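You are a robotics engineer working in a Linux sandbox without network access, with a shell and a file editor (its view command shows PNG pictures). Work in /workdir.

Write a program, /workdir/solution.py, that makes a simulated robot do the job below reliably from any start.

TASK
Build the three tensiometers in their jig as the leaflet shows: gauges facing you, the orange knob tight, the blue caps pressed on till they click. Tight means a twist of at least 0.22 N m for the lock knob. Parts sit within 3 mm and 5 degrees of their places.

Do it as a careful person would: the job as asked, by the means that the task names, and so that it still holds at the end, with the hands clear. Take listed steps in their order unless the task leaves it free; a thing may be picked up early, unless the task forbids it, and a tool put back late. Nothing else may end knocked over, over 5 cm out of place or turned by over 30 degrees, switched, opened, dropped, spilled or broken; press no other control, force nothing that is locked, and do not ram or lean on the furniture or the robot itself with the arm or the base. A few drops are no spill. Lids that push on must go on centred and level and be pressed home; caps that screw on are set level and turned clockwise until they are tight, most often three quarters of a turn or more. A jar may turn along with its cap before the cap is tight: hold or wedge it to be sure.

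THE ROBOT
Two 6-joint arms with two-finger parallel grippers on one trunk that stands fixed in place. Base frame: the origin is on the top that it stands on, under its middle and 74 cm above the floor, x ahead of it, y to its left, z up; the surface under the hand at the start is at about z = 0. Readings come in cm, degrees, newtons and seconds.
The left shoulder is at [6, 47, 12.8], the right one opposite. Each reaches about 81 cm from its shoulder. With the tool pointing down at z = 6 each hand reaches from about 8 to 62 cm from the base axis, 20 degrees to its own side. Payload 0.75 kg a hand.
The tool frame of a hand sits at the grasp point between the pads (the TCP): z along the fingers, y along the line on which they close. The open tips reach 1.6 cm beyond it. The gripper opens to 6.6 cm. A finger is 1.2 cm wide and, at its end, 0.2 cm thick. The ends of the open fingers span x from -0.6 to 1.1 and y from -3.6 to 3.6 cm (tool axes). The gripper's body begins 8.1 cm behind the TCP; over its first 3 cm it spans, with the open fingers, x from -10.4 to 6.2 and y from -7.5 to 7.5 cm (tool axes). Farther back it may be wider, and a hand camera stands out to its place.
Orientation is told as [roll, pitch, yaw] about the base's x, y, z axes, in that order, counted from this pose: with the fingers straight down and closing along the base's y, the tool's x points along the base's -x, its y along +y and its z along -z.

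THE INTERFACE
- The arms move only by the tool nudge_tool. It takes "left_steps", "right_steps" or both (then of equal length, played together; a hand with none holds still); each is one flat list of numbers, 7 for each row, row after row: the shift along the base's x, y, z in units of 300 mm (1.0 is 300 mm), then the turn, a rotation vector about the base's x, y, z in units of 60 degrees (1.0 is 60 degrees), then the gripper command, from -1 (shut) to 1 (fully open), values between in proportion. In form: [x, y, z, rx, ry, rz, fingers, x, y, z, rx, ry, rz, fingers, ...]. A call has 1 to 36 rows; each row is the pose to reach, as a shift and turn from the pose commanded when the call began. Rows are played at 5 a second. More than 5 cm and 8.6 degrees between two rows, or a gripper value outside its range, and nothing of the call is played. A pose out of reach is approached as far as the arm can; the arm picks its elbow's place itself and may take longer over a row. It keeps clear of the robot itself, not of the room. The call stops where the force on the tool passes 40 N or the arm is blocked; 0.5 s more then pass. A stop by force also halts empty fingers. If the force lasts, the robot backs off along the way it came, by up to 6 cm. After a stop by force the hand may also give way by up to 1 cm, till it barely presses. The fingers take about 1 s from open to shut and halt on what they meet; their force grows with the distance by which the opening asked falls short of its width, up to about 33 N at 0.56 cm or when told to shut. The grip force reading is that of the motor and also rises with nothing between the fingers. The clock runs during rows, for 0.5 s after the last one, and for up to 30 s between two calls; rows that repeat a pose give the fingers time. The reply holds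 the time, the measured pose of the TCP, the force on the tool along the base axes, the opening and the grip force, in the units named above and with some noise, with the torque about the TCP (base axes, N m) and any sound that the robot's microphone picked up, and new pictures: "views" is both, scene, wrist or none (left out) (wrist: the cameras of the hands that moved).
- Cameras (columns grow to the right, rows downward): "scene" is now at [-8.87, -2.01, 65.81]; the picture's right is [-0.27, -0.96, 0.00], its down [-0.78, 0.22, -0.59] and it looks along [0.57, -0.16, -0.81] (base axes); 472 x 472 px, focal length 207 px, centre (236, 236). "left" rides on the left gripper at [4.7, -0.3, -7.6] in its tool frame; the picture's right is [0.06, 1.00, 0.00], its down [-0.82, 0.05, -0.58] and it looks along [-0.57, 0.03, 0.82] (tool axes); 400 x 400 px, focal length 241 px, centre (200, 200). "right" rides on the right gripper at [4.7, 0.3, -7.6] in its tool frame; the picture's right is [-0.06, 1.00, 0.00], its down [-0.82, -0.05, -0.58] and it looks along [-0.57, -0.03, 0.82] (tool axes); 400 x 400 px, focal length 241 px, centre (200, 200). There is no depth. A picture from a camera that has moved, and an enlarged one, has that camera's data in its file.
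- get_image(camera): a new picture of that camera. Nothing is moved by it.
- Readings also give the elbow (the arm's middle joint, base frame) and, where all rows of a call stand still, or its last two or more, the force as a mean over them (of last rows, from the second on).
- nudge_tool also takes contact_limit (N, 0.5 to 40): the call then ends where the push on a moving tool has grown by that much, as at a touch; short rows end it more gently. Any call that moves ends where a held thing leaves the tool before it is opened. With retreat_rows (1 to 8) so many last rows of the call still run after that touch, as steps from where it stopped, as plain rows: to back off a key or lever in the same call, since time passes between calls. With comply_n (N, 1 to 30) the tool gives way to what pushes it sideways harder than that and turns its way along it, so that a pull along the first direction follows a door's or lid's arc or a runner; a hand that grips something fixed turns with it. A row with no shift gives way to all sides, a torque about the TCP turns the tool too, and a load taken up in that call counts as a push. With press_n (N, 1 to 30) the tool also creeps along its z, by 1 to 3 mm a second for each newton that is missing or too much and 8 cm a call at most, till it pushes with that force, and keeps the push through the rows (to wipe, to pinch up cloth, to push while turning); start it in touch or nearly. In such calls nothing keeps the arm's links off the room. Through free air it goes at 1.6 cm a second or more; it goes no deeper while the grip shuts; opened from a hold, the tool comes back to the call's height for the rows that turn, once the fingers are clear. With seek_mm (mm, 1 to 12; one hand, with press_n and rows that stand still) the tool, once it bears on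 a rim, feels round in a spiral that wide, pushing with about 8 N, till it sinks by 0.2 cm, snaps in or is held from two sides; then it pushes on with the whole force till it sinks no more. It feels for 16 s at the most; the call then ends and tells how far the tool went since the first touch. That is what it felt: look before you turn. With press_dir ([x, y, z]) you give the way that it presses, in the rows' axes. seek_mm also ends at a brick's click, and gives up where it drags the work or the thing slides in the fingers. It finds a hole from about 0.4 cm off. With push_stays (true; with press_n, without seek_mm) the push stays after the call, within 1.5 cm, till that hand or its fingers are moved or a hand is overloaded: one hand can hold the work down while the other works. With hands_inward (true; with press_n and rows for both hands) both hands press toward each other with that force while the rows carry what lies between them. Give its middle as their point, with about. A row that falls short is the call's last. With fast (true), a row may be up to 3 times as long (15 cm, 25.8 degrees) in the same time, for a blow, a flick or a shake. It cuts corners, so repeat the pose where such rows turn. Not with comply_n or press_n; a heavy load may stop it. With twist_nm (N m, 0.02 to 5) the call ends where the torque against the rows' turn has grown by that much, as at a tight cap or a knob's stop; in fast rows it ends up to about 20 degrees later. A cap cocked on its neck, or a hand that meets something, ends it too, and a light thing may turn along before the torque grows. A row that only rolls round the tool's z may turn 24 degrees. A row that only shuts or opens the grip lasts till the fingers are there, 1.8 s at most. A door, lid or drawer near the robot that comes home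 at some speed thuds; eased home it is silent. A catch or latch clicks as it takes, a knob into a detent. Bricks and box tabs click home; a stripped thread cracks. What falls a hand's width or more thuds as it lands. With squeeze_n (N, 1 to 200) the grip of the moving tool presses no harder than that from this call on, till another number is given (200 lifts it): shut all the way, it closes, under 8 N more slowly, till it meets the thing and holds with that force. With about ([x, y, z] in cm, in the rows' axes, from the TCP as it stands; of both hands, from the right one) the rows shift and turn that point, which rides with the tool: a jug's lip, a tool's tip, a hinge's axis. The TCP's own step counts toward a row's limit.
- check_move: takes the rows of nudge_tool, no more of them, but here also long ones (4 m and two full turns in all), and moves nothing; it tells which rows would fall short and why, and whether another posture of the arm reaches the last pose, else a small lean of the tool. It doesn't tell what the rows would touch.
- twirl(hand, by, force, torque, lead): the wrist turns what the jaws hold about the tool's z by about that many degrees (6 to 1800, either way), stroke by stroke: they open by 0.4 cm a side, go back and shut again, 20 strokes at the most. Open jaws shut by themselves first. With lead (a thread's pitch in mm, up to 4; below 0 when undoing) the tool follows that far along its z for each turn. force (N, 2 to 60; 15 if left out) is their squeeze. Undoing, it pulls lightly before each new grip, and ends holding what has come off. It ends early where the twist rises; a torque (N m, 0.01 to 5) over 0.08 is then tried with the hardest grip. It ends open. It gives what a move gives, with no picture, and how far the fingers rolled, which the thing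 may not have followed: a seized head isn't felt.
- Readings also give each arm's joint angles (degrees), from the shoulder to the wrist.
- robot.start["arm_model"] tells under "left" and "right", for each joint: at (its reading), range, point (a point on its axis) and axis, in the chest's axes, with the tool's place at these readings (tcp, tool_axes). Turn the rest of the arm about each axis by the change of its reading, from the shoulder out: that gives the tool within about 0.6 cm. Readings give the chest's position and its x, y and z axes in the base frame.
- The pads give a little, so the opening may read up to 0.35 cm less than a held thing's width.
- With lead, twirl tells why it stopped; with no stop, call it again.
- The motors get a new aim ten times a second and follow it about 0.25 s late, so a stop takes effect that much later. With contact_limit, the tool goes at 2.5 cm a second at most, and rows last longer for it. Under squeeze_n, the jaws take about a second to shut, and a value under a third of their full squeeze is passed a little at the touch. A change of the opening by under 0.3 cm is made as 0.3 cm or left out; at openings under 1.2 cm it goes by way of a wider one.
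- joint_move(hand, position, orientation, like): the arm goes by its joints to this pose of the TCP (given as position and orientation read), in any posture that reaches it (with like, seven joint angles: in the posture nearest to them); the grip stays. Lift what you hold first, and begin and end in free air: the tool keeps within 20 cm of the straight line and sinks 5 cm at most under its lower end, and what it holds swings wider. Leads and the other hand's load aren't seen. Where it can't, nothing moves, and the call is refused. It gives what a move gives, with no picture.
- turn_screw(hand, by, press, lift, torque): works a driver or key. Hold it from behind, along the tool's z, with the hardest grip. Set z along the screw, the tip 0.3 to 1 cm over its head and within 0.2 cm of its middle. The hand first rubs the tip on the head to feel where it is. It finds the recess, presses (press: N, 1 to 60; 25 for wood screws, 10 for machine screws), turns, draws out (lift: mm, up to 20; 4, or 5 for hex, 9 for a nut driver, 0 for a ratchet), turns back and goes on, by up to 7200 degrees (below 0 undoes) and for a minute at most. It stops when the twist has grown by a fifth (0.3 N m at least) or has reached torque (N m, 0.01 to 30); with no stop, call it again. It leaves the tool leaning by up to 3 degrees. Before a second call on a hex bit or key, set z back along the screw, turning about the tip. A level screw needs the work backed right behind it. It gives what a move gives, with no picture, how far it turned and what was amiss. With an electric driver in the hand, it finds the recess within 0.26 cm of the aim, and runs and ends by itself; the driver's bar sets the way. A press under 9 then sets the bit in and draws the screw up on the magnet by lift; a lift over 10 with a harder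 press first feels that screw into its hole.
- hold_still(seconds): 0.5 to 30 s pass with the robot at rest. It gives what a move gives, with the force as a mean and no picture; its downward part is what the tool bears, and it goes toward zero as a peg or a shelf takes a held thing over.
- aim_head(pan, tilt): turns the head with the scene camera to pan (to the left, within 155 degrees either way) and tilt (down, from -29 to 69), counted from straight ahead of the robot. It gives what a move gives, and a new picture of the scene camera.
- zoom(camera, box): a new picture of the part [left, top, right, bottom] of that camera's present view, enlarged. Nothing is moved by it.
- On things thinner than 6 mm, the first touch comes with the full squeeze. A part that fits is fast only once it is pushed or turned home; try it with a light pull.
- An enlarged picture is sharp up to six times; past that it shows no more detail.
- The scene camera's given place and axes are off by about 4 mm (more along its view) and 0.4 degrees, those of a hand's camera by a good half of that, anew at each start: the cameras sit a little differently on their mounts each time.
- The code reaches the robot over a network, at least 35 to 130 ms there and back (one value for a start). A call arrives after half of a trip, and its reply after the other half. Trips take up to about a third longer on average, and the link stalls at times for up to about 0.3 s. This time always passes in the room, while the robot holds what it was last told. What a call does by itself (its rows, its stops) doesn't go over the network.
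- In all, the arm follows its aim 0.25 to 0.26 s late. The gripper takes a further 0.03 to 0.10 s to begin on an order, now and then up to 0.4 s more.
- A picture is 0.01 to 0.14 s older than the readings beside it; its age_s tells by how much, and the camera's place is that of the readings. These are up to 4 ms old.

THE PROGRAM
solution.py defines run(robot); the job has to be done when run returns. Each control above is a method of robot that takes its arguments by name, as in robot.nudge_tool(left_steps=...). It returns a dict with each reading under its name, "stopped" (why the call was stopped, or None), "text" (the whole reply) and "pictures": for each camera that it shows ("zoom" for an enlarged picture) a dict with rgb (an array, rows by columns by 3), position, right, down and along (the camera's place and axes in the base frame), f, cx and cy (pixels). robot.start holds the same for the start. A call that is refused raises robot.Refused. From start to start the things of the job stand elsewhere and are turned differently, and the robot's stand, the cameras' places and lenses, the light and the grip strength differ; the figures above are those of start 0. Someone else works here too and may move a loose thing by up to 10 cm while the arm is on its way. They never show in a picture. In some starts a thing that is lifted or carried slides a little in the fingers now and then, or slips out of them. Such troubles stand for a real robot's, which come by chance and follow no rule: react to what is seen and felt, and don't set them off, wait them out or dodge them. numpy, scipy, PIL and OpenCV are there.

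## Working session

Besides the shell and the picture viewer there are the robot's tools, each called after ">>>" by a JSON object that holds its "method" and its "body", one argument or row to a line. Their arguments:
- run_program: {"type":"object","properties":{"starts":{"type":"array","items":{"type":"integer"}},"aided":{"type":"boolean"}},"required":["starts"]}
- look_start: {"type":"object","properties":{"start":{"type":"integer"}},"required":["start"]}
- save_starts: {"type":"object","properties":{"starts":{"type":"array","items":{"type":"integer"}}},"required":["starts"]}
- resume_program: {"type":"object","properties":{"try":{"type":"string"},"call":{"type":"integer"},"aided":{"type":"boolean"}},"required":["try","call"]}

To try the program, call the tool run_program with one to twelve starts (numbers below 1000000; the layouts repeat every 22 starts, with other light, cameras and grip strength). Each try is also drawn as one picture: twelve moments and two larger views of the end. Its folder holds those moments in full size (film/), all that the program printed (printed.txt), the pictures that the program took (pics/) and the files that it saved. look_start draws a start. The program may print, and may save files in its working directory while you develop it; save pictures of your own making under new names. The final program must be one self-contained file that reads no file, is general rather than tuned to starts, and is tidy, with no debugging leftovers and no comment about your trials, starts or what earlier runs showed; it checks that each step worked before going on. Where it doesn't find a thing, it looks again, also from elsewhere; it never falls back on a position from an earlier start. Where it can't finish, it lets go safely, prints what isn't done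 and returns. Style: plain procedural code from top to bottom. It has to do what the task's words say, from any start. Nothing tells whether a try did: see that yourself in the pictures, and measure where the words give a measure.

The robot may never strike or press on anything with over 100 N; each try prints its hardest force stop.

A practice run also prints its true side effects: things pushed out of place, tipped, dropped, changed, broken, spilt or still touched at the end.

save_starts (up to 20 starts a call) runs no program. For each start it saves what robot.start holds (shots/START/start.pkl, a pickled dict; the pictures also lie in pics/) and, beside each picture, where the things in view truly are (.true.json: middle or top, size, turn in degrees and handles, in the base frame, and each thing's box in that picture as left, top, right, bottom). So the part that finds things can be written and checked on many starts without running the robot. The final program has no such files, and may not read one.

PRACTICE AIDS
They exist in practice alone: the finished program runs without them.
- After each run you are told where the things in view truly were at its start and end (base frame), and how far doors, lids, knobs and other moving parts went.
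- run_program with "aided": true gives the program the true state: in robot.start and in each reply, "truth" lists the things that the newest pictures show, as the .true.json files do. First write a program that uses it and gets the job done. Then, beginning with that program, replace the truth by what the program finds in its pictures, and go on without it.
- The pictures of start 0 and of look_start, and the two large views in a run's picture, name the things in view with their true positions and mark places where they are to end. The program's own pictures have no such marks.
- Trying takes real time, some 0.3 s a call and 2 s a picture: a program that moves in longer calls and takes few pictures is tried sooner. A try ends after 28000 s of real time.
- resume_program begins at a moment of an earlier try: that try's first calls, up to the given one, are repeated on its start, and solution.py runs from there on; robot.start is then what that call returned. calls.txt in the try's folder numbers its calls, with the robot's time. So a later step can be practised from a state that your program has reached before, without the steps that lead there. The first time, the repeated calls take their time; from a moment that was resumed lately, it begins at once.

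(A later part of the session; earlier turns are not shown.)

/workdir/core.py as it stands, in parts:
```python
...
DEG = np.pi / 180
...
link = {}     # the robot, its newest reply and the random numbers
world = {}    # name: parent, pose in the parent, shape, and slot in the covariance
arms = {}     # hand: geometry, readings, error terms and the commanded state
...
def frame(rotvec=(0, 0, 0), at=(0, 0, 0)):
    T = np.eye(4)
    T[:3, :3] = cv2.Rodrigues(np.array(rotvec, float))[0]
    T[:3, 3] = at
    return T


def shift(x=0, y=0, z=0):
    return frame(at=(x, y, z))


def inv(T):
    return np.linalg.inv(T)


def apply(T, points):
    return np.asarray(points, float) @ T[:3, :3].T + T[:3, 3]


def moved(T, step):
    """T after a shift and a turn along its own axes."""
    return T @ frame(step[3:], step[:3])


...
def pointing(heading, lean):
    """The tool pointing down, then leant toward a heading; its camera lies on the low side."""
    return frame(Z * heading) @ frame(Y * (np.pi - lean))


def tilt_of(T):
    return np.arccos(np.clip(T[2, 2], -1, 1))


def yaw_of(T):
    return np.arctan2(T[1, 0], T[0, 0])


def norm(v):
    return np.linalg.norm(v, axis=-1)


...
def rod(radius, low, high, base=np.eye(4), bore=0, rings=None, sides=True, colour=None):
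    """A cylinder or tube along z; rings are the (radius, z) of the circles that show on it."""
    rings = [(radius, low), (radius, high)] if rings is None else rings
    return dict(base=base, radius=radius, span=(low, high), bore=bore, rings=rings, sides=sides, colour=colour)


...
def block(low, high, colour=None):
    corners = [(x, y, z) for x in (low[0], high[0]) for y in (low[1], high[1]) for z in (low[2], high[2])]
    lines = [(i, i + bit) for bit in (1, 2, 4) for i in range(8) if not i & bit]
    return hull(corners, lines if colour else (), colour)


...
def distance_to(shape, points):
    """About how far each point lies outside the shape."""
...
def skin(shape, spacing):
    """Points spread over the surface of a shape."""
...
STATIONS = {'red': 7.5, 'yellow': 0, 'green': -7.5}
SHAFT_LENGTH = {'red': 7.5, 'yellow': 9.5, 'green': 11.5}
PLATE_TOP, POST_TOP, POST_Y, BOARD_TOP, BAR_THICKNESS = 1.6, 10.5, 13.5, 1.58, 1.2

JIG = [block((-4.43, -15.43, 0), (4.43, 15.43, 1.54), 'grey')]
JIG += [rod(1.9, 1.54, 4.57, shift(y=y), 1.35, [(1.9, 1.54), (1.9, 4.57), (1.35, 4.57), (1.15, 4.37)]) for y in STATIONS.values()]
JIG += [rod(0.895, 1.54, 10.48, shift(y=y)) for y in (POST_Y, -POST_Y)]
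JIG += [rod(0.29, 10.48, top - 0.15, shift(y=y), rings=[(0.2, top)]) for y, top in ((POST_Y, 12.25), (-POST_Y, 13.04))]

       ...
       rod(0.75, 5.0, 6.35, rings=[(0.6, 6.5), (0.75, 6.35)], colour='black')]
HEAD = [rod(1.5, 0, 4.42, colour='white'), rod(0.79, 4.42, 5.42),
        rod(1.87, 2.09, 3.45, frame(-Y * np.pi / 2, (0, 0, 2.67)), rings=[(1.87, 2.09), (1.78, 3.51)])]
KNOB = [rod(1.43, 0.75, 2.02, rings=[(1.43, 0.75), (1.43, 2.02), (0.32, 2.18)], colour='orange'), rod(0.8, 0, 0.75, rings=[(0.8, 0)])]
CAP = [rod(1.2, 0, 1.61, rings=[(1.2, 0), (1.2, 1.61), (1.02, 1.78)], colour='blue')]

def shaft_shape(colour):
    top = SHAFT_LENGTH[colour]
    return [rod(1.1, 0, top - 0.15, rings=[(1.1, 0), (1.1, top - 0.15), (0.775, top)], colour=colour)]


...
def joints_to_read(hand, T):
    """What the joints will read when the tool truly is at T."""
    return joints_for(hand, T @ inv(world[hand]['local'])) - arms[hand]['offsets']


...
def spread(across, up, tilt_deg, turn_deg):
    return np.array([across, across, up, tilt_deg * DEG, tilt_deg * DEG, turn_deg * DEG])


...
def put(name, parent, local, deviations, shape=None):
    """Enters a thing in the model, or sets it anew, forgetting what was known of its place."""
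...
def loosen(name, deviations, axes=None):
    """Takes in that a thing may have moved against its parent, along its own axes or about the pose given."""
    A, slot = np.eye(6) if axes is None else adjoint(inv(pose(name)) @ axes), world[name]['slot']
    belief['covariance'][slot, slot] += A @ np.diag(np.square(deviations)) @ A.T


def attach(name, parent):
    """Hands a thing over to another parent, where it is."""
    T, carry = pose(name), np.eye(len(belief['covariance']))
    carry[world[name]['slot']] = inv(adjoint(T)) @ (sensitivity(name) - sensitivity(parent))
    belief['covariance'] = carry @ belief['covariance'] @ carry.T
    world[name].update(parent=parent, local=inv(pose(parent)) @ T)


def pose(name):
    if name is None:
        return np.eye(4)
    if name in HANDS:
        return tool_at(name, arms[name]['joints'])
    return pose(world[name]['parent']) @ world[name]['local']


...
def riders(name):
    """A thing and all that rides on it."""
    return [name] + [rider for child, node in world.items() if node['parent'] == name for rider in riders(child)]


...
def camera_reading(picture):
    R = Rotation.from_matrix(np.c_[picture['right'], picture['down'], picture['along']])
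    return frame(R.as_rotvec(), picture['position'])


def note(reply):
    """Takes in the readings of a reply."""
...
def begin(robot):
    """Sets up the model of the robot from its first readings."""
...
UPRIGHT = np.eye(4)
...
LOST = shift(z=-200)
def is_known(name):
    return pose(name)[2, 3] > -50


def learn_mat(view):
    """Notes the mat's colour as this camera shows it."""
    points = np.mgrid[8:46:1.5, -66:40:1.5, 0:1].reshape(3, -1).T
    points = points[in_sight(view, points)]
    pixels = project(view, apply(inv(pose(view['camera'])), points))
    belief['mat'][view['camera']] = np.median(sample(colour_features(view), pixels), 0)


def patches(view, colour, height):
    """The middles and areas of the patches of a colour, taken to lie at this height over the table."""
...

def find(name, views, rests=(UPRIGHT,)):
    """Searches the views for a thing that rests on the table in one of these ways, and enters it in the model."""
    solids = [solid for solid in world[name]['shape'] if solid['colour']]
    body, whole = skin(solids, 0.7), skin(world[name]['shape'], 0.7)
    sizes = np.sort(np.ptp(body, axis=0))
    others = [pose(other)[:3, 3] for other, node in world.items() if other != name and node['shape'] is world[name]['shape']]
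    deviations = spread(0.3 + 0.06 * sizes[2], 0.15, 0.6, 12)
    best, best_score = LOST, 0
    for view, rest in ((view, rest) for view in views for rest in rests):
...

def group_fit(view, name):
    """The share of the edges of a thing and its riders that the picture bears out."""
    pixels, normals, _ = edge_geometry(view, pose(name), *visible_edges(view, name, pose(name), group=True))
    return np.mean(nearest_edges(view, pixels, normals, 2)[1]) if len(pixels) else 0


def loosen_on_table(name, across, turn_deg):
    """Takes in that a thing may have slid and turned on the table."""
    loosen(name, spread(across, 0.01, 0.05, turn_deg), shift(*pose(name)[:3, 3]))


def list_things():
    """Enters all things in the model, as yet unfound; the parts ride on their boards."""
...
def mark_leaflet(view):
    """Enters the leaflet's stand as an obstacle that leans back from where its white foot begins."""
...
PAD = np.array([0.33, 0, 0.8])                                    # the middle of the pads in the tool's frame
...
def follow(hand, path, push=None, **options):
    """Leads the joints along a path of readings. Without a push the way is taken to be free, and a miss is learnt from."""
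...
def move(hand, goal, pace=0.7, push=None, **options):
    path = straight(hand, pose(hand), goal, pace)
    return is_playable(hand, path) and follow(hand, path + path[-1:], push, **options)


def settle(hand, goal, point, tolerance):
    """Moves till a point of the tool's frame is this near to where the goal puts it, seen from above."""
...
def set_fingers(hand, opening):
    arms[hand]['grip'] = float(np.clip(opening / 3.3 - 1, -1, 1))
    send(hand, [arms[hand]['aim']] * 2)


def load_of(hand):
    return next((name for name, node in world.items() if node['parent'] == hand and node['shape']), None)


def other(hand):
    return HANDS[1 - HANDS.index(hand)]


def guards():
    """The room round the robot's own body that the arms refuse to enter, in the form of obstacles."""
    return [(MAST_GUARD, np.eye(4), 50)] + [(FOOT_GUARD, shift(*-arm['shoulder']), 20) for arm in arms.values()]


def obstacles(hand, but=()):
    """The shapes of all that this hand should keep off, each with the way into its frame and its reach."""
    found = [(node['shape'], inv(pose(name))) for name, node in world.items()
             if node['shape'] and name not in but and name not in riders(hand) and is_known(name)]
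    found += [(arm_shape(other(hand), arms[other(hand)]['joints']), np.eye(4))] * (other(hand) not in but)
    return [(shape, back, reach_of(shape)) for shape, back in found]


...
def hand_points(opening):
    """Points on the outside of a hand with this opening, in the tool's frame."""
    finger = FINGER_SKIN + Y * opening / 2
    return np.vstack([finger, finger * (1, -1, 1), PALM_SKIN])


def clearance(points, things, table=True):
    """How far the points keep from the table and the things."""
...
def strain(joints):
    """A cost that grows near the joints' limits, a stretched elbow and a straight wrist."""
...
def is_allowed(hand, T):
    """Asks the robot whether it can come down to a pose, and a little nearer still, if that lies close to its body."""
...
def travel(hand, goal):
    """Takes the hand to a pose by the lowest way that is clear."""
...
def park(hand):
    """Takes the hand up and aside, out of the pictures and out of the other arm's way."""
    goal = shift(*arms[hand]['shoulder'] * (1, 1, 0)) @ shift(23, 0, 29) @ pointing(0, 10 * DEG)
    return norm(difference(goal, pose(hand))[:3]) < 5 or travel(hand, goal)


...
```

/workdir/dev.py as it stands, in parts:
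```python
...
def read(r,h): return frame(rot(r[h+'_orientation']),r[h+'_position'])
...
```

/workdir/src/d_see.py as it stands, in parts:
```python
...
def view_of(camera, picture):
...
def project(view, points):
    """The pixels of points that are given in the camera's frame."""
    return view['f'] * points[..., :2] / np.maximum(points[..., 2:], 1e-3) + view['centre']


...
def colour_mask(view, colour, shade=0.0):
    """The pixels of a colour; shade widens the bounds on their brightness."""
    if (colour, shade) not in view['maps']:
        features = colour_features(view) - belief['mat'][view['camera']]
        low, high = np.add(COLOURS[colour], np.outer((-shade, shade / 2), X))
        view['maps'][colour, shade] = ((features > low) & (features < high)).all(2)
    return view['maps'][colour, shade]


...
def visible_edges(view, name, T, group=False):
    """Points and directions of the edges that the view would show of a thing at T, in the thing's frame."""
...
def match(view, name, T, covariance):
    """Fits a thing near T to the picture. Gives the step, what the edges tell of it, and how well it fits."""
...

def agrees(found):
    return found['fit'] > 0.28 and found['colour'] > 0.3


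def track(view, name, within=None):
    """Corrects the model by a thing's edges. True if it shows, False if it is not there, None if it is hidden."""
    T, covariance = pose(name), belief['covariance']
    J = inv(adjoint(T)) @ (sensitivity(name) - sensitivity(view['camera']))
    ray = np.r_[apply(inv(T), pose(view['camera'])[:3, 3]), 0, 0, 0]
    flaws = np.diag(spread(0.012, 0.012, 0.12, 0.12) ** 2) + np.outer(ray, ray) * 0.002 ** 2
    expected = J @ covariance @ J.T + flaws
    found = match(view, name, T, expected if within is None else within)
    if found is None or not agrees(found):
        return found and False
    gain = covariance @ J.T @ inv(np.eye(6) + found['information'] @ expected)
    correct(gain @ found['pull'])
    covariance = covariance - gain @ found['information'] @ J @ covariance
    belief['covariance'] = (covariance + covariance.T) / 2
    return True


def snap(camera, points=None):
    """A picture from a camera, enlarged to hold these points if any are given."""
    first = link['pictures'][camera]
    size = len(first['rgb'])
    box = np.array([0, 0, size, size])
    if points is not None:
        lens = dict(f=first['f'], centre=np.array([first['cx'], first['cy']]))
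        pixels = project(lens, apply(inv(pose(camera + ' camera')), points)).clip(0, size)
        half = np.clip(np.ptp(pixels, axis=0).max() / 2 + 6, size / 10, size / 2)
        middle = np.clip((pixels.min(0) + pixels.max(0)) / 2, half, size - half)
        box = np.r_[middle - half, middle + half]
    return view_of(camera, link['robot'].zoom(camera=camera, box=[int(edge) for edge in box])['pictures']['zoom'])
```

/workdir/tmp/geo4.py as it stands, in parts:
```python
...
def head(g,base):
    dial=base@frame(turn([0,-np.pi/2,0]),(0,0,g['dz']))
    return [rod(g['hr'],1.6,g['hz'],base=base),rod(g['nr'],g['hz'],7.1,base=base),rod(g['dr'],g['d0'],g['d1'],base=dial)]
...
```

View /workdir/tmp/a.png

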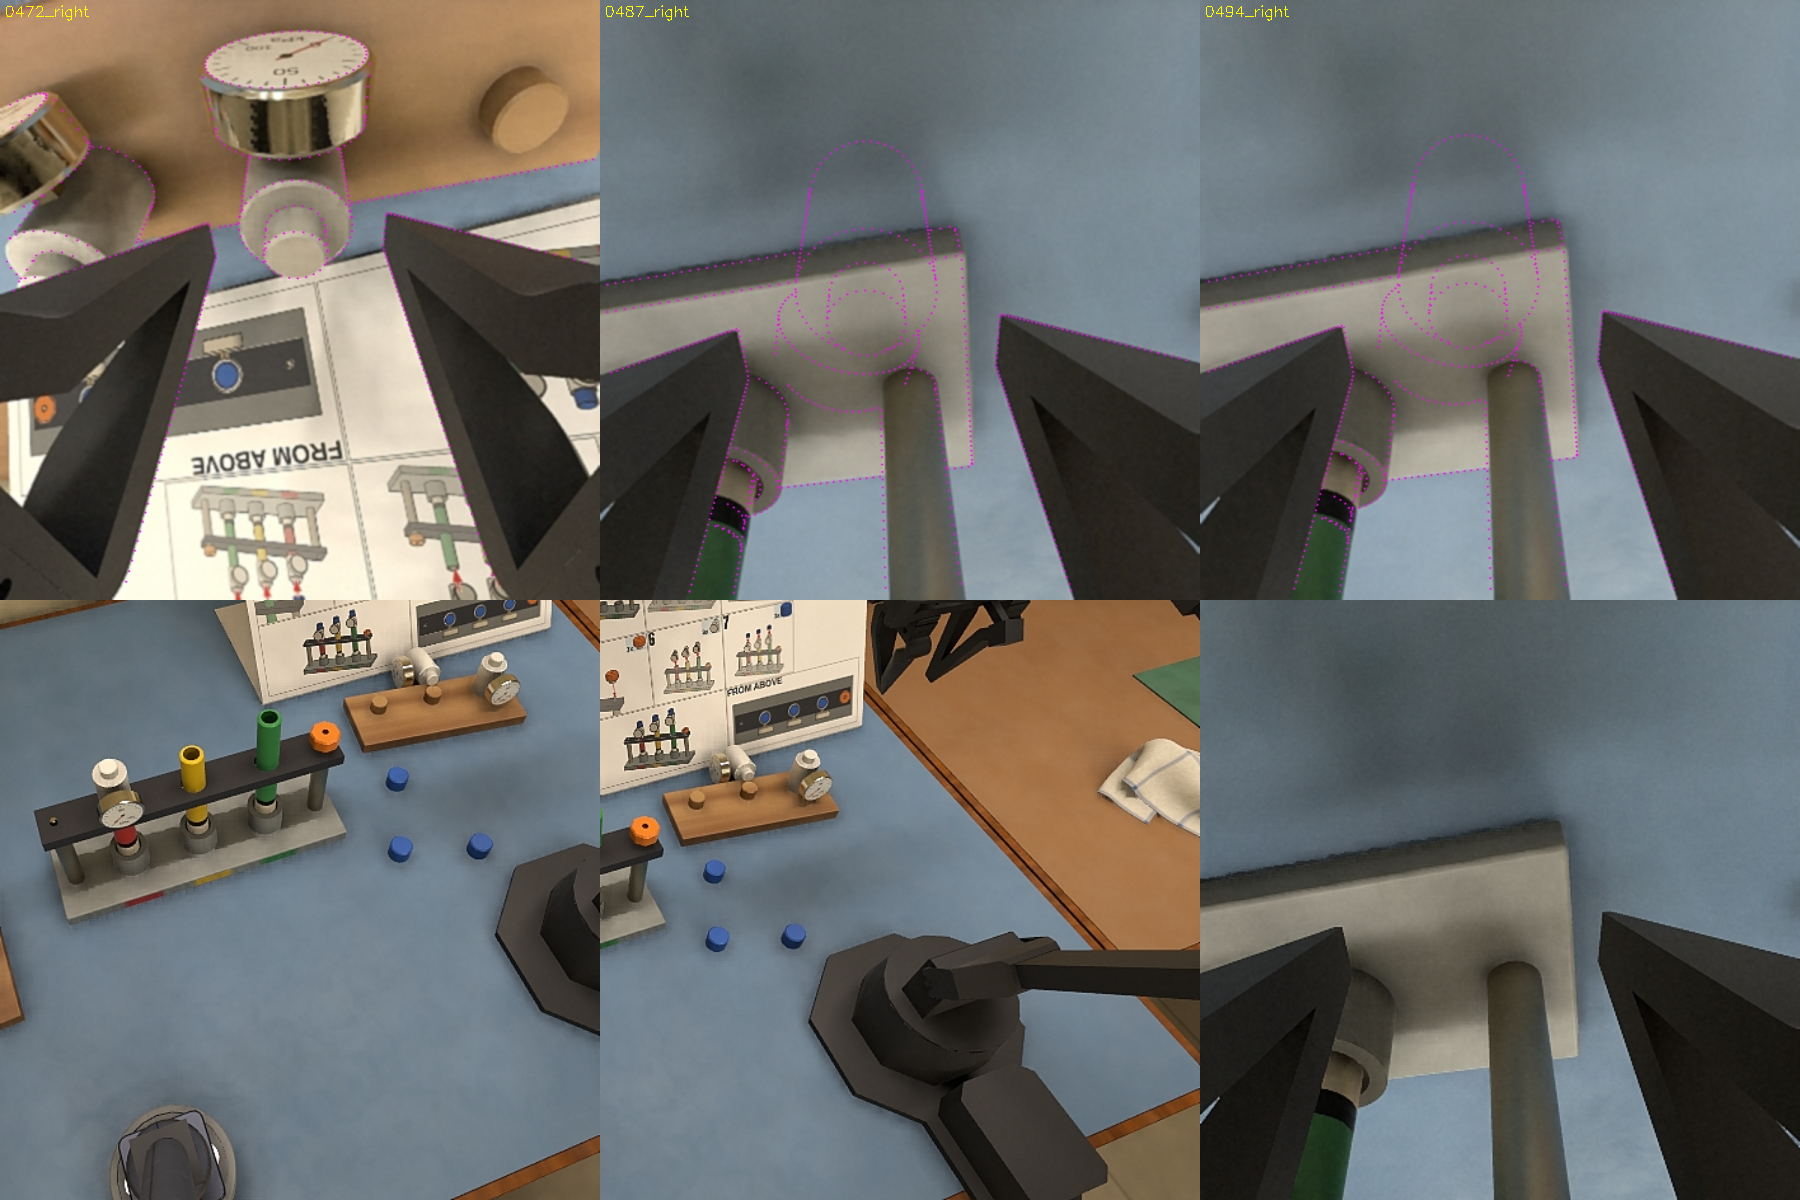

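```bash
cd /workdir && cp -r src tmp/src_v4 && cat > src/g_plan.py <<'E'


# ---------------------------------------------------------------- the parts and how to hold them

def grips(width, centres, headings, leans, best_lean, short=0.0, dislike=0.0):
    """Poses of the tool in a part's frame, with the pads at these centres or short of them.
    Each has a cost for being far from the best lean and from the first centre."""
    return [dict(pose=shift(*centre) @ pointing(heading * DEG, lean * DEG) @ shift(*-PAD - Z * short), width=width,
                 cost=dislike + abs(lean - best_lean) / 40 + norm(np.subtract(centre, centres[0])) / 6)
            for centre in centres for heading in headings for lean in leans]


def round_grips(width, heights, leans, best_lean, middle):
    """Grips on a round part: for it standing, for it lying, and for only shifting it."""
    centres = np.outer(heights, Z)
    return (grips(width, centres, [0], leans, best_lean) + grips(width, centres, [0], (45, 57, 68, -45, -57), 57, 0.3, 3)
            + grips(width, [Z * middle], [0], (90, 70, 110, -90, -70, -110, 130, -130), 90, 0.4, MAKESHIFT))


MAKESHIFT = 30   # a grip of this cost or more only serves to lay a part down anew
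ALL_ROUND = [frame(Z * angle * DEG) for angle in range(0, 360, 15)]
LYING = [frame(Y * np.pi / 2), frame(Y * np.pi / 2) @ frame(Z * np.pi)]
UPSIDE_DOWN = frame(Y * np.pi)

# entry: how high over its seat a part first meets what takes it; lift: how far up it is free of its holder;
# push: the force that seats it; stands: how high over its seat it stays till it is turned home;
# turns: the turns that leave it looking the same; rests: how it can be laid down; falls: how else it may land.
DEFAULTS = dict(lift=3.0, stands=0.0, turns=ALL_ROUND, skews=[0], spins=[0], rests=LYING, falls=[UPRIGHT])
KINDS = {
    'tip': dict(DEFAULTS, entry=3.0, push=7, grips=round_grips(2.2, [4.4], (15, 30, 45, 57), 45, 3.2)),
    **{colour: dict(DEFAULTS, entry=1.5, push=8, grips=round_grips(2.2, heights, (15, 30, 45, 57, 68), 35, length / 2),
                    turns=ALL_ROUND + [shift(z=length) @ UPSIDE_DOWN @ turn for turn in ALL_ROUND[::12]])
       for (colour, length), heights in zip(SHAFT_LENGTH.items(), ((4.5, 6.3), (4.5, 6.3, 8.3), (4.5, 6.3, 8.3, 10.3)))},
    'bar': dict(DEFAULTS, entry=7.6, lift=2.0, push=8, turns=ALL_ROUND[::12], skews=(0, -4, 4, -8, 8), rests=[UPRIGHT], falls=[],
                grips=grips(4.0, [(0, 0, 1.25)], [90], (-18, -9, 0, 9, 18), 0)
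                + grips(4.0, [(0, y, 1.25) for y in (-3.5, 3.5)], [90], (-18, 0, 18), 0, dislike=5)
                + grips(4.0, [(0, y, 1.25) for y in (7, -7, 11, -11)], [90], (-18, 0, 18), 0, dislike=MAKESHIFT)),
    'knob': dict(DEFAULTS, entry=1.35, lift=2.0, push=3, stands=0.5, skews=(0, -6, 6), rests=[UPRIGHT] + LYING,
                 falls=[UPSIDE_DOWN, frame(Y * 50 * DEG)],
                 grips=round_grips(2.9, [1.6], range(-30, 46, 15), 15, 1.4) + grips(2.9, [Z * 1.3], [0], [-22], 15, 0.4, 2)),
    'head': dict(DEFAULTS, entry=1.6, push=5, turns=[UPRIGHT], spins=(0, -30, 30, -60, 60, -90, 90),
                 rests=[frame(X * np.pi / 2), frame(-X * np.pi / 2), frame(-Y * np.pi / 2)], falls=[UPRIGHT, frame(Y * np.pi / 2)],
                 grips=[grip for grip in grips(3.0, [Z * 3.5], (0, -15, 15, 180, 165, 195, 150, 210), range(-60, 61, 15), 15)
                        if distance_to(HEAD[2:], apply(grip['pose'], hand_points(2.85))).min() > 0.45]
                 + grips(5.0, [(-1, 0, 3.0)], (90, -90), (45, 57, 68, -45, -57), 50, dislike=4)
                 + grips(5.0, [(-1, 0, 2.7)], (90, -90), (90, 70, 110, -90, -70, -110), 90, dislike=MAKESHIFT)
                 + grips(3.0, [Z * 2.7], [180], (90, 110, -90), 90, dislike=MAKESHIFT)),
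    'cap': dict(DEFAULTS, entry=0.95, lift=2.0, push=22, skews=(0, -6, 6), rests=[UPRIGHT] + LYING, falls=[UPSIDE_DOWN],
                grips=round_grips(2.4, [1.35], range(-30, 46, 15), 25, 0.9) + grips(2.4, [Z], [0], [-22], 25, 0.4, 2)),
}


def kind_of(name):
    return next(KINDS[word] for word in name.split() if word in KINDS)


def opening_for(width):
    return min(6.6, width + 1.8)


def list_seats():
    """Each part, in the leaflet's order, with the thing that takes it and its place on that thing."""
    seats = {f'tip {index}': ('jig', (0, y, PLATE_TOP)) for index, y in enumerate(STATIONS.values())}
    seats.update({f'{colour} shaft': (f'tip {index}', (0, 0, 5.0)) for index, colour in enumerate(STATIONS)})
    seats.update(bar=('jig', (0, 0, POST_TOP)), knob=('jig', (0, -POST_Y, POST_TOP + BAR_THICKNESS)))
    seats.update({f'head {index}': (f'{colour} shaft', (0, 0, SHAFT_LENGTH[colour] - 1.6)) for index, colour in enumerate(STATIONS)})
    seats.update({f'cap {index}': (f'head {index}', (0, 0, 4.5)) for index in range(3)})
    return seats


SEATS = list_seats()


def seat_of(name):
    base, at = SEATS[name]
    return frame(Z * yaw_of(pose('jig')), apply(pose(base), at))


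def height_of(name):
    return pose(name)[2, 3] - seat_of(name)[2, 3]


def is_seated(name):
    miss = pose(name)[:3, 3] - seat_of(name)[:3, 3]
    return norm(miss[:2]) < 0.35 and -0.3 < miss[2] < kind_of(name)['stands'] + 0.25 and tilt_of(pose(name)) < 7 * DEG


# ---------------------------------------------------------------- planning

def pose_cost(hand, T, width, rise, things):
    """What speaks against working at this pose of the tool and coming to it from above."""
    if T[2, 2] > -0.3:
        return np.inf
    low, high = joints_to_read(hand, T), joints_to_read(hand, shift(z=rise) @ T)
    cost = strain(low) + strain(high) / 2
    if cost > 30 or np.abs(high - low).max() > 70 * DEG:
        return np.inf
    points = apply(T, hand_points(opening_for(width)))
    for height in (0, rise / 2, rise):
        room = clearance(points + Z * height, things)
        if room < 0.1:
            return np.inf
        cost += (max(0, 1.8 - room) / 1.1) ** 2
    return cost


def hover_height(name, T):
    """How far above T the tool is clear of a part's top."""
    return max(3.0, extent(name)[:, 2].max() + 2.5 - T[2, 3])


def skewed(T, angle_deg):
    """A grip leant to one finger's side; the part will line up with the pads as they shut."""
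    pads = apply(T, PAD)
    return shift(*pads + Z * abs(angle_deg) / 28) @ frame(np.cross(Z, T[:3, 1]) * angle_deg * DEG) @ shift(*-pads) @ T


def best_take(hand, name, grip, most, jitter):
    """The cost and the pose, in the part's frame, of the best way round to take it with a grip; None over the most."""
    kind, place, things, options = kind_of(name), pose(name), obstacles(hand, [other(hand)]) + guards(), []
    top = extent(name)[:, 2].max()
    for turn in kind['turns']:
        for skew in kind['skews'] if tilt_of(place) < 20 * DEG else [0]:
            T = place @ turn @ skewed(grip['pose'], skew)
            cost = pose_cost(hand, T, grip['width'], max(3.0, top + 2.5 - T[2, 3]), things)
            options.append((cost + abs(skew) / 3 + jitter * link['random'].random(), T))
    for cost, T in sorted(options, key=lambda option: option[0]):
        if cost < most and is_allowed(hand, T):
            return cost, inv(place) @ T


def plan_grip(name, jitter=0.0):
    """Chooses the hand, how it takes a part, how it holds it and how far turned it sets it. Jitter varies the choice."""
    kind, seat, best, best_cost = kind_of(name), seat_of(name), None, MAKESHIFT
    for hand in HANDS:
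        things = obstacles(hand, [other(hand), name])
        for grip in sorted(kind['grips'], key=lambda grip: grip['cost']):
            if grip['cost'] >= best_cost:
                break
            options = [(pose_cost(hand, seat @ frame(Z * spin * DEG) @ turn @ grip['pose'], grip['width'], kind['entry'] + 1.5, things)
                        + np.sqrt(abs(spin)) / 2 + jitter * link['random'].random(), turn @ grip['pose'], spin * DEG)
                       for turn in kind['turns'] for spin in ([0] if is_seated(name) else kind['spins'])]
            cost, hold, spin = min(options, key=lambda option: option[0])
            cost += grip['cost'] + 0.4 * (hand != link['worker'])
            taken = cost < best_cost and best_take(hand, name, grip, best_cost - cost, jitter)
            if taken:
                best, best_cost = dict(name=name, hand=hand, take=taken[1], hold=hold, spin=spin, width=grip['width']), cost + taken[0]
    return best


def free_places(hand, name, hold, width):
    """Poses in which a part that is held so can be laid on the table, the best first."""
    whole, things, options = skin(world[name]['shape'], 1.0), obstacles(hand, [other(hand), name]) + guards(), []
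    for rest in kind_of(name)['rests']:
        rest = resting(name, rest, 0)
        if (rest @ hold)[2, 2] > -0.5 or abs((rest @ hold)[2, 1]) > 0.2:
            continue
        for x, y, yaw in np.mgrid[13:44:5, -52:37:8, 0:360:30].reshape(3, -1).T:
            place = frame(Z * yaw * DEG, (x, y, 0)) @ shift(*apply(rest, whole.mean(0)) * (-1, -1, 0)) @ rest
            cost = pose_cost(hand, place @ hold, width, 4, things)
            room = cost < 10 and clearance(apply(place, whole), things, table=False)
            if room > 1.5:
                options.append((cost + 3 - room + norm(place[:2, 3] - pose(name)[:2, 3]) / 20 + tilt_of(rest)
                                + abs(y - seat_of(name)[1, 3]) / 30, place))
    return [place for _, place in sorted(options, key=lambda option: option[0])]


def good_place(name, places):
    """One of these places from where a part can be taken straight to its seat."""
    node, before = world[name], dict(world[name])
    for index in (0, 1, 2, 4, 7, 12, 20, 35, 60, 100):
        if index < len(places):
            node.update(parent=None, local=places[index])
            plan = plan_grip(name)
            node.update(before)
            if plan:
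                return places[index]


def plan_relay(name, jitter):
    """Chooses how to take a part that can't go straight to its seat, and a better place for it."""
    options = [(taken[0] + grip['cost'] % MAKESHIFT, taken[1], hand, grip) for hand in HANDS for grip in kind_of(name)['grips']
               if (taken := best_take(hand, name, grip, MAKESHIFT, jitter))]
    for _, take, hand, grip in sorted(options, key=lambda option: option[0])[:12]:
        place = good_place(name, free_places(hand, name, grip['pose'], grip['width']))
        if place is not None:
            return dict(name=name, hand=hand, take=take, hold=grip['pose'], place=place, width=grip['width'])


def plan_for(name, jitter):
    """Plans the next move of a part. Where a spare one like it is easier to get, that takes over its name."""
    for spare in [name] + [spare for spare in SEATS if world[spare]['shape'] is world[name]['shape'] and spare > name]:
        world[name], world[spare] = world[spare], world[name]
        plan = is_known(name) and plan_grip(name, jitter)
        if plan:
            return plan
        world[name], world[spare] = world[spare], world[name]
    return is_known(name) and plan_relay(name, jitter)
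E
cat > src/h_job.py <<'E'


# ---------------------------------------------------------------- looking

FIXTURES = ('jig', 'shaft board', 'gauge board')


def parts():
    return [name for name in FIXTURES + tuple(SEATS) if is_known(name)]


def extent(name, margin=0.0):
    """Points that enclose a thing, with a margin."""
    points = skin(world[name]['shape'], 3)
    return apply(pose(name), block(points.min(0) - margin, points.max(0) + margin)['corners'])


def around(point, size):
    return block(np.subtract(point, size), np.add(point, size))['corners']


def look(camera, names, points=None):
    """Takes a picture and tracks these things in it."""
    view = snap(camera, box_round(camera, points))
    return {name: track(view, name) for name in names}


def survey():
    """Parks the arms and takes enlarged pictures of the whole mat from the head."""
    for hand in HANDS:
        park(hand)
    return [snap('scene', box) for box in link['boxes']]


def take_vantage(hand, target, distance, heading_deg):
    """Brings a hand's camera to look at a point, about this far off and about from this side."""
    things, points = obstacles(hand), hand_points(arms[hand]['opening'])
    toward = target - arms[hand]['shoulder']
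    options = []
    for turn, lean, farther in np.mgrid[-90:91:15, 0:46:15, 0:13:4].reshape(3, -1).T:
        R = pointing(np.arctan2(toward[1], toward[0]) + (heading_deg + turn) * DEG, lean * DEG)
        T = shift(*target - apply(R @ arms[hand]['mount'], np.array([0, -0.3, 0.95]) * (distance + farther))) @ R
        options.append((strain(joints_to_read(hand, T)) + abs(turn) / 30 + abs(lean - 15) / 40 + farther / 4, T))
    for cost, T in sorted(options, key=lambda option: option[0])[:60]:
        eye = (T @ arms[hand]['mount'])[:3, 3]
        if cost < 20 and clearance(apply(T, points), things + guards()) > 2.9 and clearance(np.linspace(eye, target, 12)[:8], things) > 1:
            return travel(hand, T)
    return False


def search_by_hand(name):
    """Pictures of the table from the hands' cameras, one after the other, the nearest to a thing's seat first."""
    spots = [(hand, np.array([x, y * np.sign(arms[hand]['shoulder'][1]), 0]))
             for hand in HANDS for x, y in ((44, 8), (44, 36), (40, 62), (20, 62), (15, 24), (20, 0))]
    last = world[name].get('last seen', np.zeros(3))
    for hand, target in sorted(spots, key=lambda spot: norm(spot[1] - last)):
        park(other(hand))
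        if take_vantage(hand, target, 30, 0):
            yield snap(hand)


def find_again(name, views):
    """Finds a thing that has gone from its place. A part may have tumbled, and is looked at from near."""
    if name not in SEATS:
        return find(name, views)
    rests = kind_of(name)['rests'][::-1] + kind_of(name)['falls']
    rests = [rest for rest in rests if rest is not LYING[1]]
    mirages = []
    while len(mirages) < 3 and find(name, views, rests, mirages):
        centre = extent(name).mean(0)
        hand = min(HANDS, key=lambda hand: norm(centre - arms[hand]['shoulder']))
        park(other(hand))
        if not take_vantage(hand, centre, 30 if name == 'bar' else 19, 0):
            return True
        if find(name, [snap(hand, box_round(hand, extent(name, 3)))], rests):
            return True
        mirages.append(centre)
    return False


def turns_up_nearby(name, views):
    """Whether a part that left the hand shows where it was taken from, or on its way into its seat."""
    heights = np.linspace(0, kind_of(name)['entry'], 2 + int(kind_of(name)['entry']))
    places = [('jig', inv(pose('jig')) @ seat_of(name) @ shift(z=height)) for height in heights]
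    for parent, local in places * (norm((world[name]['last seen'] - seat_of(name)[:3, 3])[:2]) < 3) + world[name]['home']:
        put(name, parent, local, spread(0.15, 0.4, 4, 10 * (len(kind_of(name)['turns']) < 3)))
        view = max(views, key=lambda view: len(visible_edges(view, name, pose(name))[0]))
        if track(view, name, least=0.6):
            return True
    forget(name)
    return False


def locate(name):
    """Looks over the table again, and finds anew a part and whatever loose thing is no longer where it was."""
    views = survey()
    things = [thing for thing in FIXTURES[1:] + tuple(SEATS) if thing == name or world[thing]['parent'] is None]
    for thing in things:
        seen = [track(view, thing) for view in views] if is_known(thing) else []
        if False in seen and True not in seen:
            forget(thing)
    for view, first in zip(views, link['first survey']):
        mark_changes(view, first)
    for thing in things:
        if not is_known(thing) and not ('home' in world[thing] and turns_up_nearby(thing, link['robot'] and views)):
            find_again(thing, views)
    return is_known(name) or any(find_again(name, [view]) for view in search_by_hand(name))


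def get_bearings():
    """Finds every thing and learns how the arms and the cameras truly sit. False if there is no jig to be seen."""
    picture = note(link['robot'].aim_head(pan=-20, tilt=57))['pictures']['scene']
    put('scene camera', None, camera_reading(picture), spread(0.3, 0.55, 0.4, 0.4))
    link['boxes'] = [box_round('scene', block((3, y - 21, 0), (47, y + 21, 8))['corners']) for y in (17, -17, -50)]
    views = link['first survey'] = survey()
    whole = snap('scene')
    learn_mat(whole)
    list_things()
    for name in FIXTURES + ('bar', 'knob', 'cap 0', 'cap 1', 'cap 2'):
        find(name, views)
    for view in views:
        for name in parts():
            track(view, name)
    mark_leaflet(whole)
    for hand in HANDS:
        for opening in (6.6, 2.0):
            set_fingers(hand, opening)
            view = snap(hand)
            track(view, hand)
        learn_mat(view)
    for name in FIXTURES:
        if not is_known(name) and not any(find(name, [view]) for view in search_by_hand(name)):
            return False
    for hand in HANDS[::-1]:
        park(other(hand))
        for heading in (-60, 0, 60):
            if take_vantage(hand, apply(pose('jig'), (0, 0, 4)), 26, heading):
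                look(hand, parts())
    return True


# ---------------------------------------------------------------- taking and setting a part

def root_of(name):
    return name if world[name]['parent'] is None else root_of(world[name]['parent'])


def holds(hand, width):
    return abs(arms[hand]['opening'] - width + 0.15) < 0.4


def loosen_in_hand(hand, name, slide, swivel_deg):
    """Takes in that a part may have slid along the pads and swivelled between them."""
    loosen(name, np.array([slide, 0.02, slide, 0.3 * DEG, swivel_deg * DEG, 0.3 * DEG]), pose(hand) @ shift(*PAD))


def take(plan):
    """Looks at a part from above and from near, and grips it. False if it is not in the hand then."""
    hand, name, root = plan['hand'], plan['name'], root_of(plan['name'])
    link['worker'] = hand
    park(other(hand))
    set_fingers(hand, opening_for(plan['width']))
    if not travel(hand, shift(z=hover_height(name, pose(name) @ plan['take'])) @ pose(name) @ plan['take']):
        return False
    if root != 'jig':
        loosen_on_table(root, 0.3, 2)
    seen = look(hand, riders(root), extent(root, 2))
    if not seen[name] or not move(hand, shift(z=1.5) @ pose(name) @ plan['take'], 1.2):
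        return False
    if not look(hand, [root] + [name] * (name != root), extent(name, 2))[name]:
        return False
    if not settle(hand, pose(name) @ plan['take'], PAD, 0.1):
        return False
    set_fingers(hand, 0)
    if not holds(hand, plan['width']):
        set_fingers(hand, opening_for(plan['width']))
        return False
    world[name]['home'] = [(world[name]['parent'], world[name]['local'])]
    put(name, hand, inv(plan['hold']), np.zeros(6))
    loosen(name, spread(0.14, 0.12, 2.5, 2.5), pose(hand) @ shift(*PAD))
    return True


def lift(plan, height):
    """Raises a held part. False if it has left the fingers."""
    move(plan['hand'], shift(z=height) @ pose(plan['hand']), 0.5, push=0)
    return holds(plan['hand'], plan['width'])


def lead_of(name, height):
    """The point of a part that has to be right at this height over its seat, and where it has to be.
    On the bar it is the hole for the next shaft or stud."""
    if name == 'bar':
        pins = [(y, apply(pose(colour + ' shaft'), Z * SHAFT_LENGTH[colour])) for colour, y in reversed(STATIONS.items())]
        for y, top in pins + [(y, apply(pose('jig'), (0, y, top))) for y, top in STUDS]:
            if top[2] < seat_of(name)[2, 3] + height + 0.7:
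                return Y * y, top
    return np.zeros(3), seat_of(name)[:3, 3]


def tool_for(plan, height):
    """The tool's pose that holds a part at this height over its seat."""
    goal = seat_of(plan['name']) @ frame(Z * plan['spin'], Z * height)
    point, target = lead_of(plan['name'], height)
    return shift(*(target - apply(goal, point))[:2].clip(-0.5, 0.5) + plan['aside']) @ goal @ inv(world[plan['name']]['local'])


def line_up(plan, entry):
    """Looks at a held part and at its seat, and brings it just over the height at which it enters."""
    hand, name = plan['hand'], plan['name']
    bases = [rider for rider in riders('jig')[1:] if rider == SEATS[name][0] or name == 'bar' and 'shaft' in rider]
    for base in bases:
        loosen(base, spread(0.08, 0.03, 1, 1))
    names = ['jig'] + bases + [name]
    loosen_in_hand(hand, name, 0.2, 4)
    both = np.vstack([extent(name, 1), around(apply(seat_of(name), Z * entry), 2.5)])
    seen = [look(hand, names, both)[name], look('scene', names, np.vstack([both, around(seat_of(name)[:3, 3], 5)]))[name]]
    if not any(seen) or not move(hand, tool_for(plan, entry + 0.9)):
        return False
    loosen_in_hand(hand, name, 0.05, 1)
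    look(hand, names, None if name == 'bar' else around(apply(seat_of(name), Z * (entry + 1.2)), 2.8))
    return settle(hand, tool_for(plan, entry + 0.3), apply(world[name]['local'], lead_of(name, entry + 0.3)[0]), 0.06)


def lower(plan):
    """Lowers a held part step by step, pushing harder where it is held up. Gives the height at which it stays."""
    hand, name, kind = plan['hand'], plan['name'], kind_of(plan['name'])
    push, floor = 0, -0.15 if 'cap' in name else 0.06
    for _ in range(45):
        height = height_of(name)
        step = 0.35 if kind['entry'] - height < 0.5 or name == 'bar' else 0.6
        if not move(hand, tool_for(plan, max(height - step, floor - 0.2)), 0.15, push) or not holds(hand, plan['width']):
            break
        if height_of(name) < floor or 'cap' in name and link['snapped']:
            break
        if height_of(name) < height - 0.12:
            push = max(0, push - 2) if push < 10 else push
        elif push >= kind['push']:
            break
        else:
            push = min(kind['push'], push + 2.5 + push / 3)
    height = height_of(name)
    follow(hand, [arms[hand]['joints']] * 3, push=0)
    return height


def even_out(hand, name):
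    """Sets a seated shaft upright over its socket, and the bar to the back of its play, against the gauges' droop."""
    if 'shaft' in name:
        miss = apply(pose('jig'), Y * STATIONS[name.split()[0]]) - pose(name)[:3, 3]
        if norm(miss[:2]) > 0.1:
            move(hand, shift(*miss[:2].clip(-0.3, 0.3)) @ pose(hand), push=0)
    if name == 'bar':
        move(hand, shift(0.25) @ pose(hand), push=0)
        for colour, y in STATIONS.items():
            put(colour + ' shaft', 'jig', shift(0, y, PLATE_TOP + 5), spread(0.08, 0.04, 0.7, 0))


def let_go(plan, parent):
    """Opens the fingers and rises clear of a part."""
    hand, name = plan['hand'], plan['name']
    attach(name, parent)
    loosen(name, spread(0.1, 0.3, 2, 2))
    set_fingers(hand, opening_for(plan['width']))
    move(hand, shift(z=min(4.0, hover_height(name, pose(hand)))) @ pose(hand), 1.0)


def check(hand, name):
    """Looks at a part that was let go, from the hand and from the head. True if it shows in its seat."""
    seen = [look(hand, ['jig', name], extent(name, 2))[name], look('scene', ['jig', name], extent(name, 5))[name]]
    return any(seen) and is_seated(name)


FEELERS = 0.15 * np.array([(0, 0), (0, 0), (0, 0), (1, 0), (-1, 0), (0, 1), (0, -1), (0, 0)])


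def insert(plan):
    """Brings a held part to its seat and lets it go there; where it is held up, it is lined up again, then tried a
    little aside. False if it is lost or does not go in."""
    hand, name, kind = plan['hand'], plan['name'], kind_of(plan['name'])
    entry, plan['aside'] = kind['entry'], np.zeros(2)
    if not travel(hand, tool_for(plan, entry + 2.7)):
        return False
    for plan['aside'] in FEELERS:
        if not holds(hand, plan['width']):
            return False
        if not line_up(plan, entry):
            loosen_in_hand(hand, name, 0.4, 8)
            continue
        height = lower(plan)
        if height < kind['stands'] + 0.3 and holds(hand, plan['width']):
            even_out(hand, name)
            let_go(plan, 'jig')
            return True
        entry = min(kind['entry'], height + 0.4) if name == 'bar' else entry
        lift(plan, entry + 1.2 - height)
    return False


def lay_down(plan):
    """Lays a held part on a free place of the table."""
    hand, name = plan['hand'], plan['name']
    if 'place' not in plan:
        places = free_places(hand, name, plan['hold'], plan['width'])
        best = good_place(name, places)
        plan['place'] = best if best is not None else places[0] if places else None
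    if plan['place'] is None or not travel(hand, shift(z=3) @ plan['place'] @ plan['hold']) or not holds(hand, plan['width']):
        return
    loosen_in_hand(hand, name, 0.3, 6)
    look(hand, [name], extent(name, 1))
    move(hand, shift(z=0.1) @ plan['place'] @ inv(world[name]['local']), 0.4, push=0)
    let_go(plan, None)
    look(hand, [name], extent(name, 3))


def fit(name):
    """Takes a part to its seat, and begins anew where something goes wrong."""
    link['snapped'] = False
    for attempt in range(8):
        if (attempt or not is_known(name)) and not locate(name) and attempt > 1:
            return False
        if is_seated(name):
            return True
        plan = plan_for(name, min(attempt, 3))
        if not plan or not take(plan):
            continue
        hand = plan['hand']
        if lift(plan, kind_of(name)['lift'] + 0.5) and 'place' not in plan and insert(plan) and check(hand, name):
            return True
        if load_of(hand) and holds(hand, plan['width']):
            lay_down(plan)
        if load_of(hand) and arms[hand]['opening'] > 0.5:
            return False
        if load_of(hand):
            forget(name)
    return False


# ---------------------------------------------------------------- the knob, the gauges and the caps

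def tighten():
    """Turns the knob in quarter turns that keep the fingers off the green shaft, till two grips in a row meet the full twist."""
    def grip(heading_deg):
        return shift(z=height_of('knob') + 2.3) @ seat_of('knob') @ pointing(heading_deg * DEG, 0)

    _, hand, heading = min((sum(strain(joints_to_read(hand, grip(heading - back))) for back in (0, 45, 90)), hand, heading)
                           for hand in HANDS for heading in (135, -45))
    park(other(hand))
    set_fingers(hand, 3.9)
    if not travel(hand, shift(z=2.5) @ grip(heading)):
        return False
    held_up = tight = False
    for stroke in range(36):
        if stroke % 4 == 0 or held_up:
            put('knob', 'jig', shift(0, -POST_Y, (inv(pose('jig')) @ pose('knob'))[2, 3]), spread(0.02, 0.12, 0.5, 5))
            look(hand, ['jig', 'bar', 'knob'], extent('knob', 2))
        if not settle(hand, grip(heading), Z, 0.1):
            break
        set_fingers(hand, 0)
        if not holds(hand, 2.9):
            break
        start = arms[hand]['joints']
        angles = np.arange(1, 31) * (1.5 if held_up else 3) * DEG
        follow(hand, [start + np.eye(6)[5] * angle for angle in angles], push=2, twist_nm=0.32 if held_up else 0.3)
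        twisted = 'torque' in (link['reply']['stopped'] or '')
        tight, held_up = held_up and twisted and height_of('knob') < 0.15, twisted
        set_fingers(hand, 3.9)
        if tight:
            break
    set_fingers(hand, 3.9)
    move(hand, shift(z=3) @ pose(hand), 1.0)
    loosen('knob', spread(0.02, 0.12, 0.5, 5))
    return check(hand, 'knob') and tight and height_of('knob') < 0.15


def turn_of(name):
    return yaw_of(inv(seat_of(name)) @ pose(name))


def straighten(name):
    """Turns a seated gauge till it faces the front."""
    for attempt in range(3):
        plan = abs(turn_of(name)) > 1.8 * DEG and plan_grip(name, attempt)
        if not plan:
            break
        hand = plan['hand']
        if take(plan):
            look(hand, [name], extent(name, 1))
            move(hand, pose(name) @ frame(-Z * turn_of(name)) @ inv(world[name]['local']), push=0)
            let_go(plan, 'jig')
        check(hand, name)
    return is_seated(name) and abs(turn_of(name)) < 4 * DEG


def press_home(name):
    """Presses a cap with the shut fingertips till it snaps, unless it has done so already."""
    hand = link['worker']
    if link['snapped']:
        return True
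    tips = shift(-0.35, 0, -1.7)
    options = [shift(*apply(pose(name), Z * 1.8)) @ pointing(heading * DEG, lean * DEG) @ tips for heading in range(0, 360, 30) for lean in (0, 10, 20)]
    goal = min(options, key=lambda T: strain(joints_to_read(hand, shift(z=2) @ T)) + 3 * tilt_of(T @ pointing(0, 0)))
    set_fingers(hand, 0.8)
    if travel(hand, shift(z=1.5) @ goal) and settle(hand, shift(z=0.4) @ goal, Z * 1.7, 0.1):
        for push in (0, 8, 15, 21, 26, 31):
            if link['snapped'] or not move(hand, shift(z=-0.3) @ goal, 0.15, push):
                break
        move(hand, shift(z=3) @ goal, 0.5, push=0)
    set_fingers(hand, 4.2)
    loosen(name, spread(0.1, 0.15, 2, 2))
    return check(hand, name) and link['snapped']


def finish(name):
    """Does what a part needs once it is in its seat."""
    return tighten() if name == 'knob' else straighten(name) if 'head' in name else 'cap' not in name or press_home(name)


def build():
    """Goes through the leaflet. Gives what is left undone."""
    names = list(SEATS)
    if not get_bearings():
        return names
    for index, name in enumerate(names):
        if not any(fit(name) and finish(name) for _ in range(2)):
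            return names[index:]
    for hand in HANDS:
        park(hand)
    for name in names[8:]:
        loosen(name, spread(0.05, 0.03, 1, 2))
    look('scene', ['jig'] + names[3:], extent('jig', 9))
    return [name for name in names[8:11] if not straighten(name)]


def run(robot):
    begin(robot)
    undone = build()
    for hand in HANDS:
        park(hand)
    print('Not done: ' + ', '.join(undone) if undone else 'The three tensiometers are built.')
E
python3 - <<'E'
def sub(f,a,b,n=1):
    s=open(f).read(); assert s.count(a)>=1,(f,a); open(f,'w').write(s.replace(a,b) if n==0 else s.replace(a,b,n))
sub('src/b_things.py',"for y, top in ((POST_Y, 12.25), (-POST_Y, 13.04))]","for y, top in STUDS]")
sub('src/b_things.py',"\nJIG = [block","STUDS = ((-POST_Y, 13.04), (POST_Y, 12.25))\n\nJIG = [block")
sub('src/b_things.py',"rod(1.5, 0, 4.42, colour='white')","rod(1.5, 0, 4.42, rings=[(1.15, 0), (1.5, 0), (1.5, 4.42)], colour='white')")
sub('src/b_things.py',"rings=[(0.8, 0)])]","rings=[(0.8, 0), (0.32, 0)])]")
sub('src/b_things.py',"rings=[(1.2, 0), (1.2, 1.61)","rings=[(0.85, 0), (1.2, 0), (1.2, 1.61)")
sub('src/b_things.py',"rings=[(1.1, 0), (1.1, top - 0.15)","rings=[(0.775, 0), (1.1, 0), (1.1, top - 0.15)")
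sub('src/d_see.py',"""((features > low) & (features < high)).all(2)
""","""((features > low) & (features < high)).all(2) & view.get('changed', True)
""")
sub('src/d_see.py','''def agrees(found):
    return found['fit'] > 0.28 and found['colour'] > 0.3


def track(view, name, within=None):''','''def agrees(found, least):
    return found['fit'] > least and found['colour'] > 0.3


def track(view, name, within=None, least=0.28):''')
sub('src/d_see.py',"not agrees(found):","not agrees(found, least):")
s=open('src/d_see.py').read(); s=s[:s.index('def snap(')]+'''def box_round(camera, points):
    """The square of a camera's picture that holds these points; without points, the whole picture."""
    first = link['pictures'][camera]
    size = len(first['rgb'])
    if points is None:
        return [0, 0, size, size]
    lens = dict(f=first['f'], centre=np.array([first['cx'], first['cy']]))
    pixels = project(lens, apply(inv(pose(camera + ' camera')), points)).clip(0, size)
    half = np.clip(np.ptp(pixels, axis=0).max() / 2 + 6, size / 10, size / 2)
    middle = np.clip((pixels.min(0) + pixels.max(0)) / 2, half, size - half)
    return [int(edge) for edge in np.r_[middle - half, middle + half]]


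def snap(camera, box=None):
    return view_of(camera, link['robot'].zoom(camera=camera, box=box or box_round(camera, None))['pictures']['zoom'])
'''; open('src/d_see.py','w').write(s)
s=open('src/e_find.py').read()
a,b=s.index('def find('),s.index('def group_fit(')
s=s[:a]+'''def mark_changes(view, first):
    """A copy of a view in which colours count only where it differs from an earlier one."""
    change = cv2.GaussianBlur(norm(np.log((view['smooth'] + 20) / (first['smooth'] + 20))), (0, 0), 1.5)
    return dict(view, maps={}, changed=change > 0.2)


def resting(name, rest, level):
    """A thing's pose when it lies in this way at this level."""
    return shift(z=level - apply(rest, skin(world[name]['shape'], 0.7))[:, 2].min()) @ rest


def guesses(view, name, rests, levels):
    """Poses in which a thing might lie under the patches of its colour."""
    solids = [solid for solid in world[name]['shape'] if solid['colour']]
    body = skin(solids, 0.7)
    sizes = np.sort(np.ptp(body, axis=0))
    for rest in (resting(name, rest, level) for rest in rests for level in levels):
        middle = apply(rest, body.mean(0))
        yaws = [0] if is_round(name) and abs(rest[2, 2]) > 0.99 else range(-60, 91, 30) if name in ('jig', 'bar') else range(0, 360, 30)
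        for centre, area in patches(view, solids[0]['colour'], middle[2]):
            if 0.2 * sizes[0] * sizes[1] + 0.1 * sizes[1] * sizes[2] < area < 3 * sizes[1] * sizes[2]:
                yield from (frame(Z * yaw * DEG, centre) @ shift(*-middle) @ rest for yaw in yaws)


def is_round(name):
    return all('radius' in solid and np.allclose(solid['base'], np.eye(4)) for solid in world[name]['shape'])


def find(name, views, rests=(), mirages=()):
    """Searches the views for a thing and enters it in the model. Without rests it stands flat on the table;
    with them it lies about in one of these ways, on the table or on something."""
    whole = skin(world[name]['shape'], 1.0)
    things = obstacles(HANDS[0], riders(name) + ['leaflet', *HANDS])
    across = 0.3 + 0.06 * np.ptp(whole, axis=0).max()
    deviations = spread(across + 0.2, across + 0.2, 9, 0.01 if is_round(name) else 10) if rests else spread(across, 0.15, 0.6, 12)
    best, best_score = LOST, 0
    for view in views:
        for T in guesses(view, name, rests or [UPRIGHT], (0, BOARD_TOP, POST_TOP + BAR_THICKNESS) if rests else [0]):
            if clearance(apply(T, whole), things) > 1 or any(norm(apply(T, whole.mean(0)) - mirage) < 3 for mirage in mirages):
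                continue
            world[name].update(parent=None, local=T)
            found = match(view, name, T, np.diag(deviations ** 2))
            if found is None or not agrees(found, 0.55 if view['camera'] == 'scene camera' else 0.35):
                continue
            T = world[name]['local'] = moved(T, found['step'])
            length = found['count'] * norm(T[:3, 3] - pose(view['camera'])[:3, 3]) / view['f']
            score = found['fit'] * found['colour'] * group_fit(view, name) * np.sqrt(length)
            if score > best_score and clearance(apply(T, whole), things, table=False) > -0.8:
                best, best_score, best_view = T, score, view
    put(name, None, best if rests or not best_score else frame(Z * yaw_of(best), best[:3, 3] * (1, 1, 0)), deviations * bool(rests))
    loosen_on_table(name, 4, 15)
    if best_score and track(best_view, name, np.diag(np.minimum(deviations, spread(0.2, 0.2, 1, 1)) ** 2)):
        return True
    forget(name)
    return False


def forget(name):
    if is_known(name):
        world[name]['last seen'] = pose(name)[:3, 3]
    put(name, None, LOST, np.zeros(6))


'''+s[b:]
open('src/e_find.py','w').write(s)
sub('src/h_job.py','''    for view, first in zip(views, link['first survey']):
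        mark_changes(view, first)
    for thing in things:
        if not is_known(thing) and not ('home' in world[thing] and turns_up_nearby(thing, link['robot'] and views)):
            find_again(thing, views)
''','''    changes = [mark_changes(view, first) for view, first in zip(views, link['first survey'])]
    for thing in things:
        if not is_known(thing) and not ('home' in world[thing] and turns_up_nearby(thing, views)):
            find_again(thing, changes)
''')
E
python3 build.py; python3 -c "import core" && wc -l core.py
```

```text
1632 core.py
```

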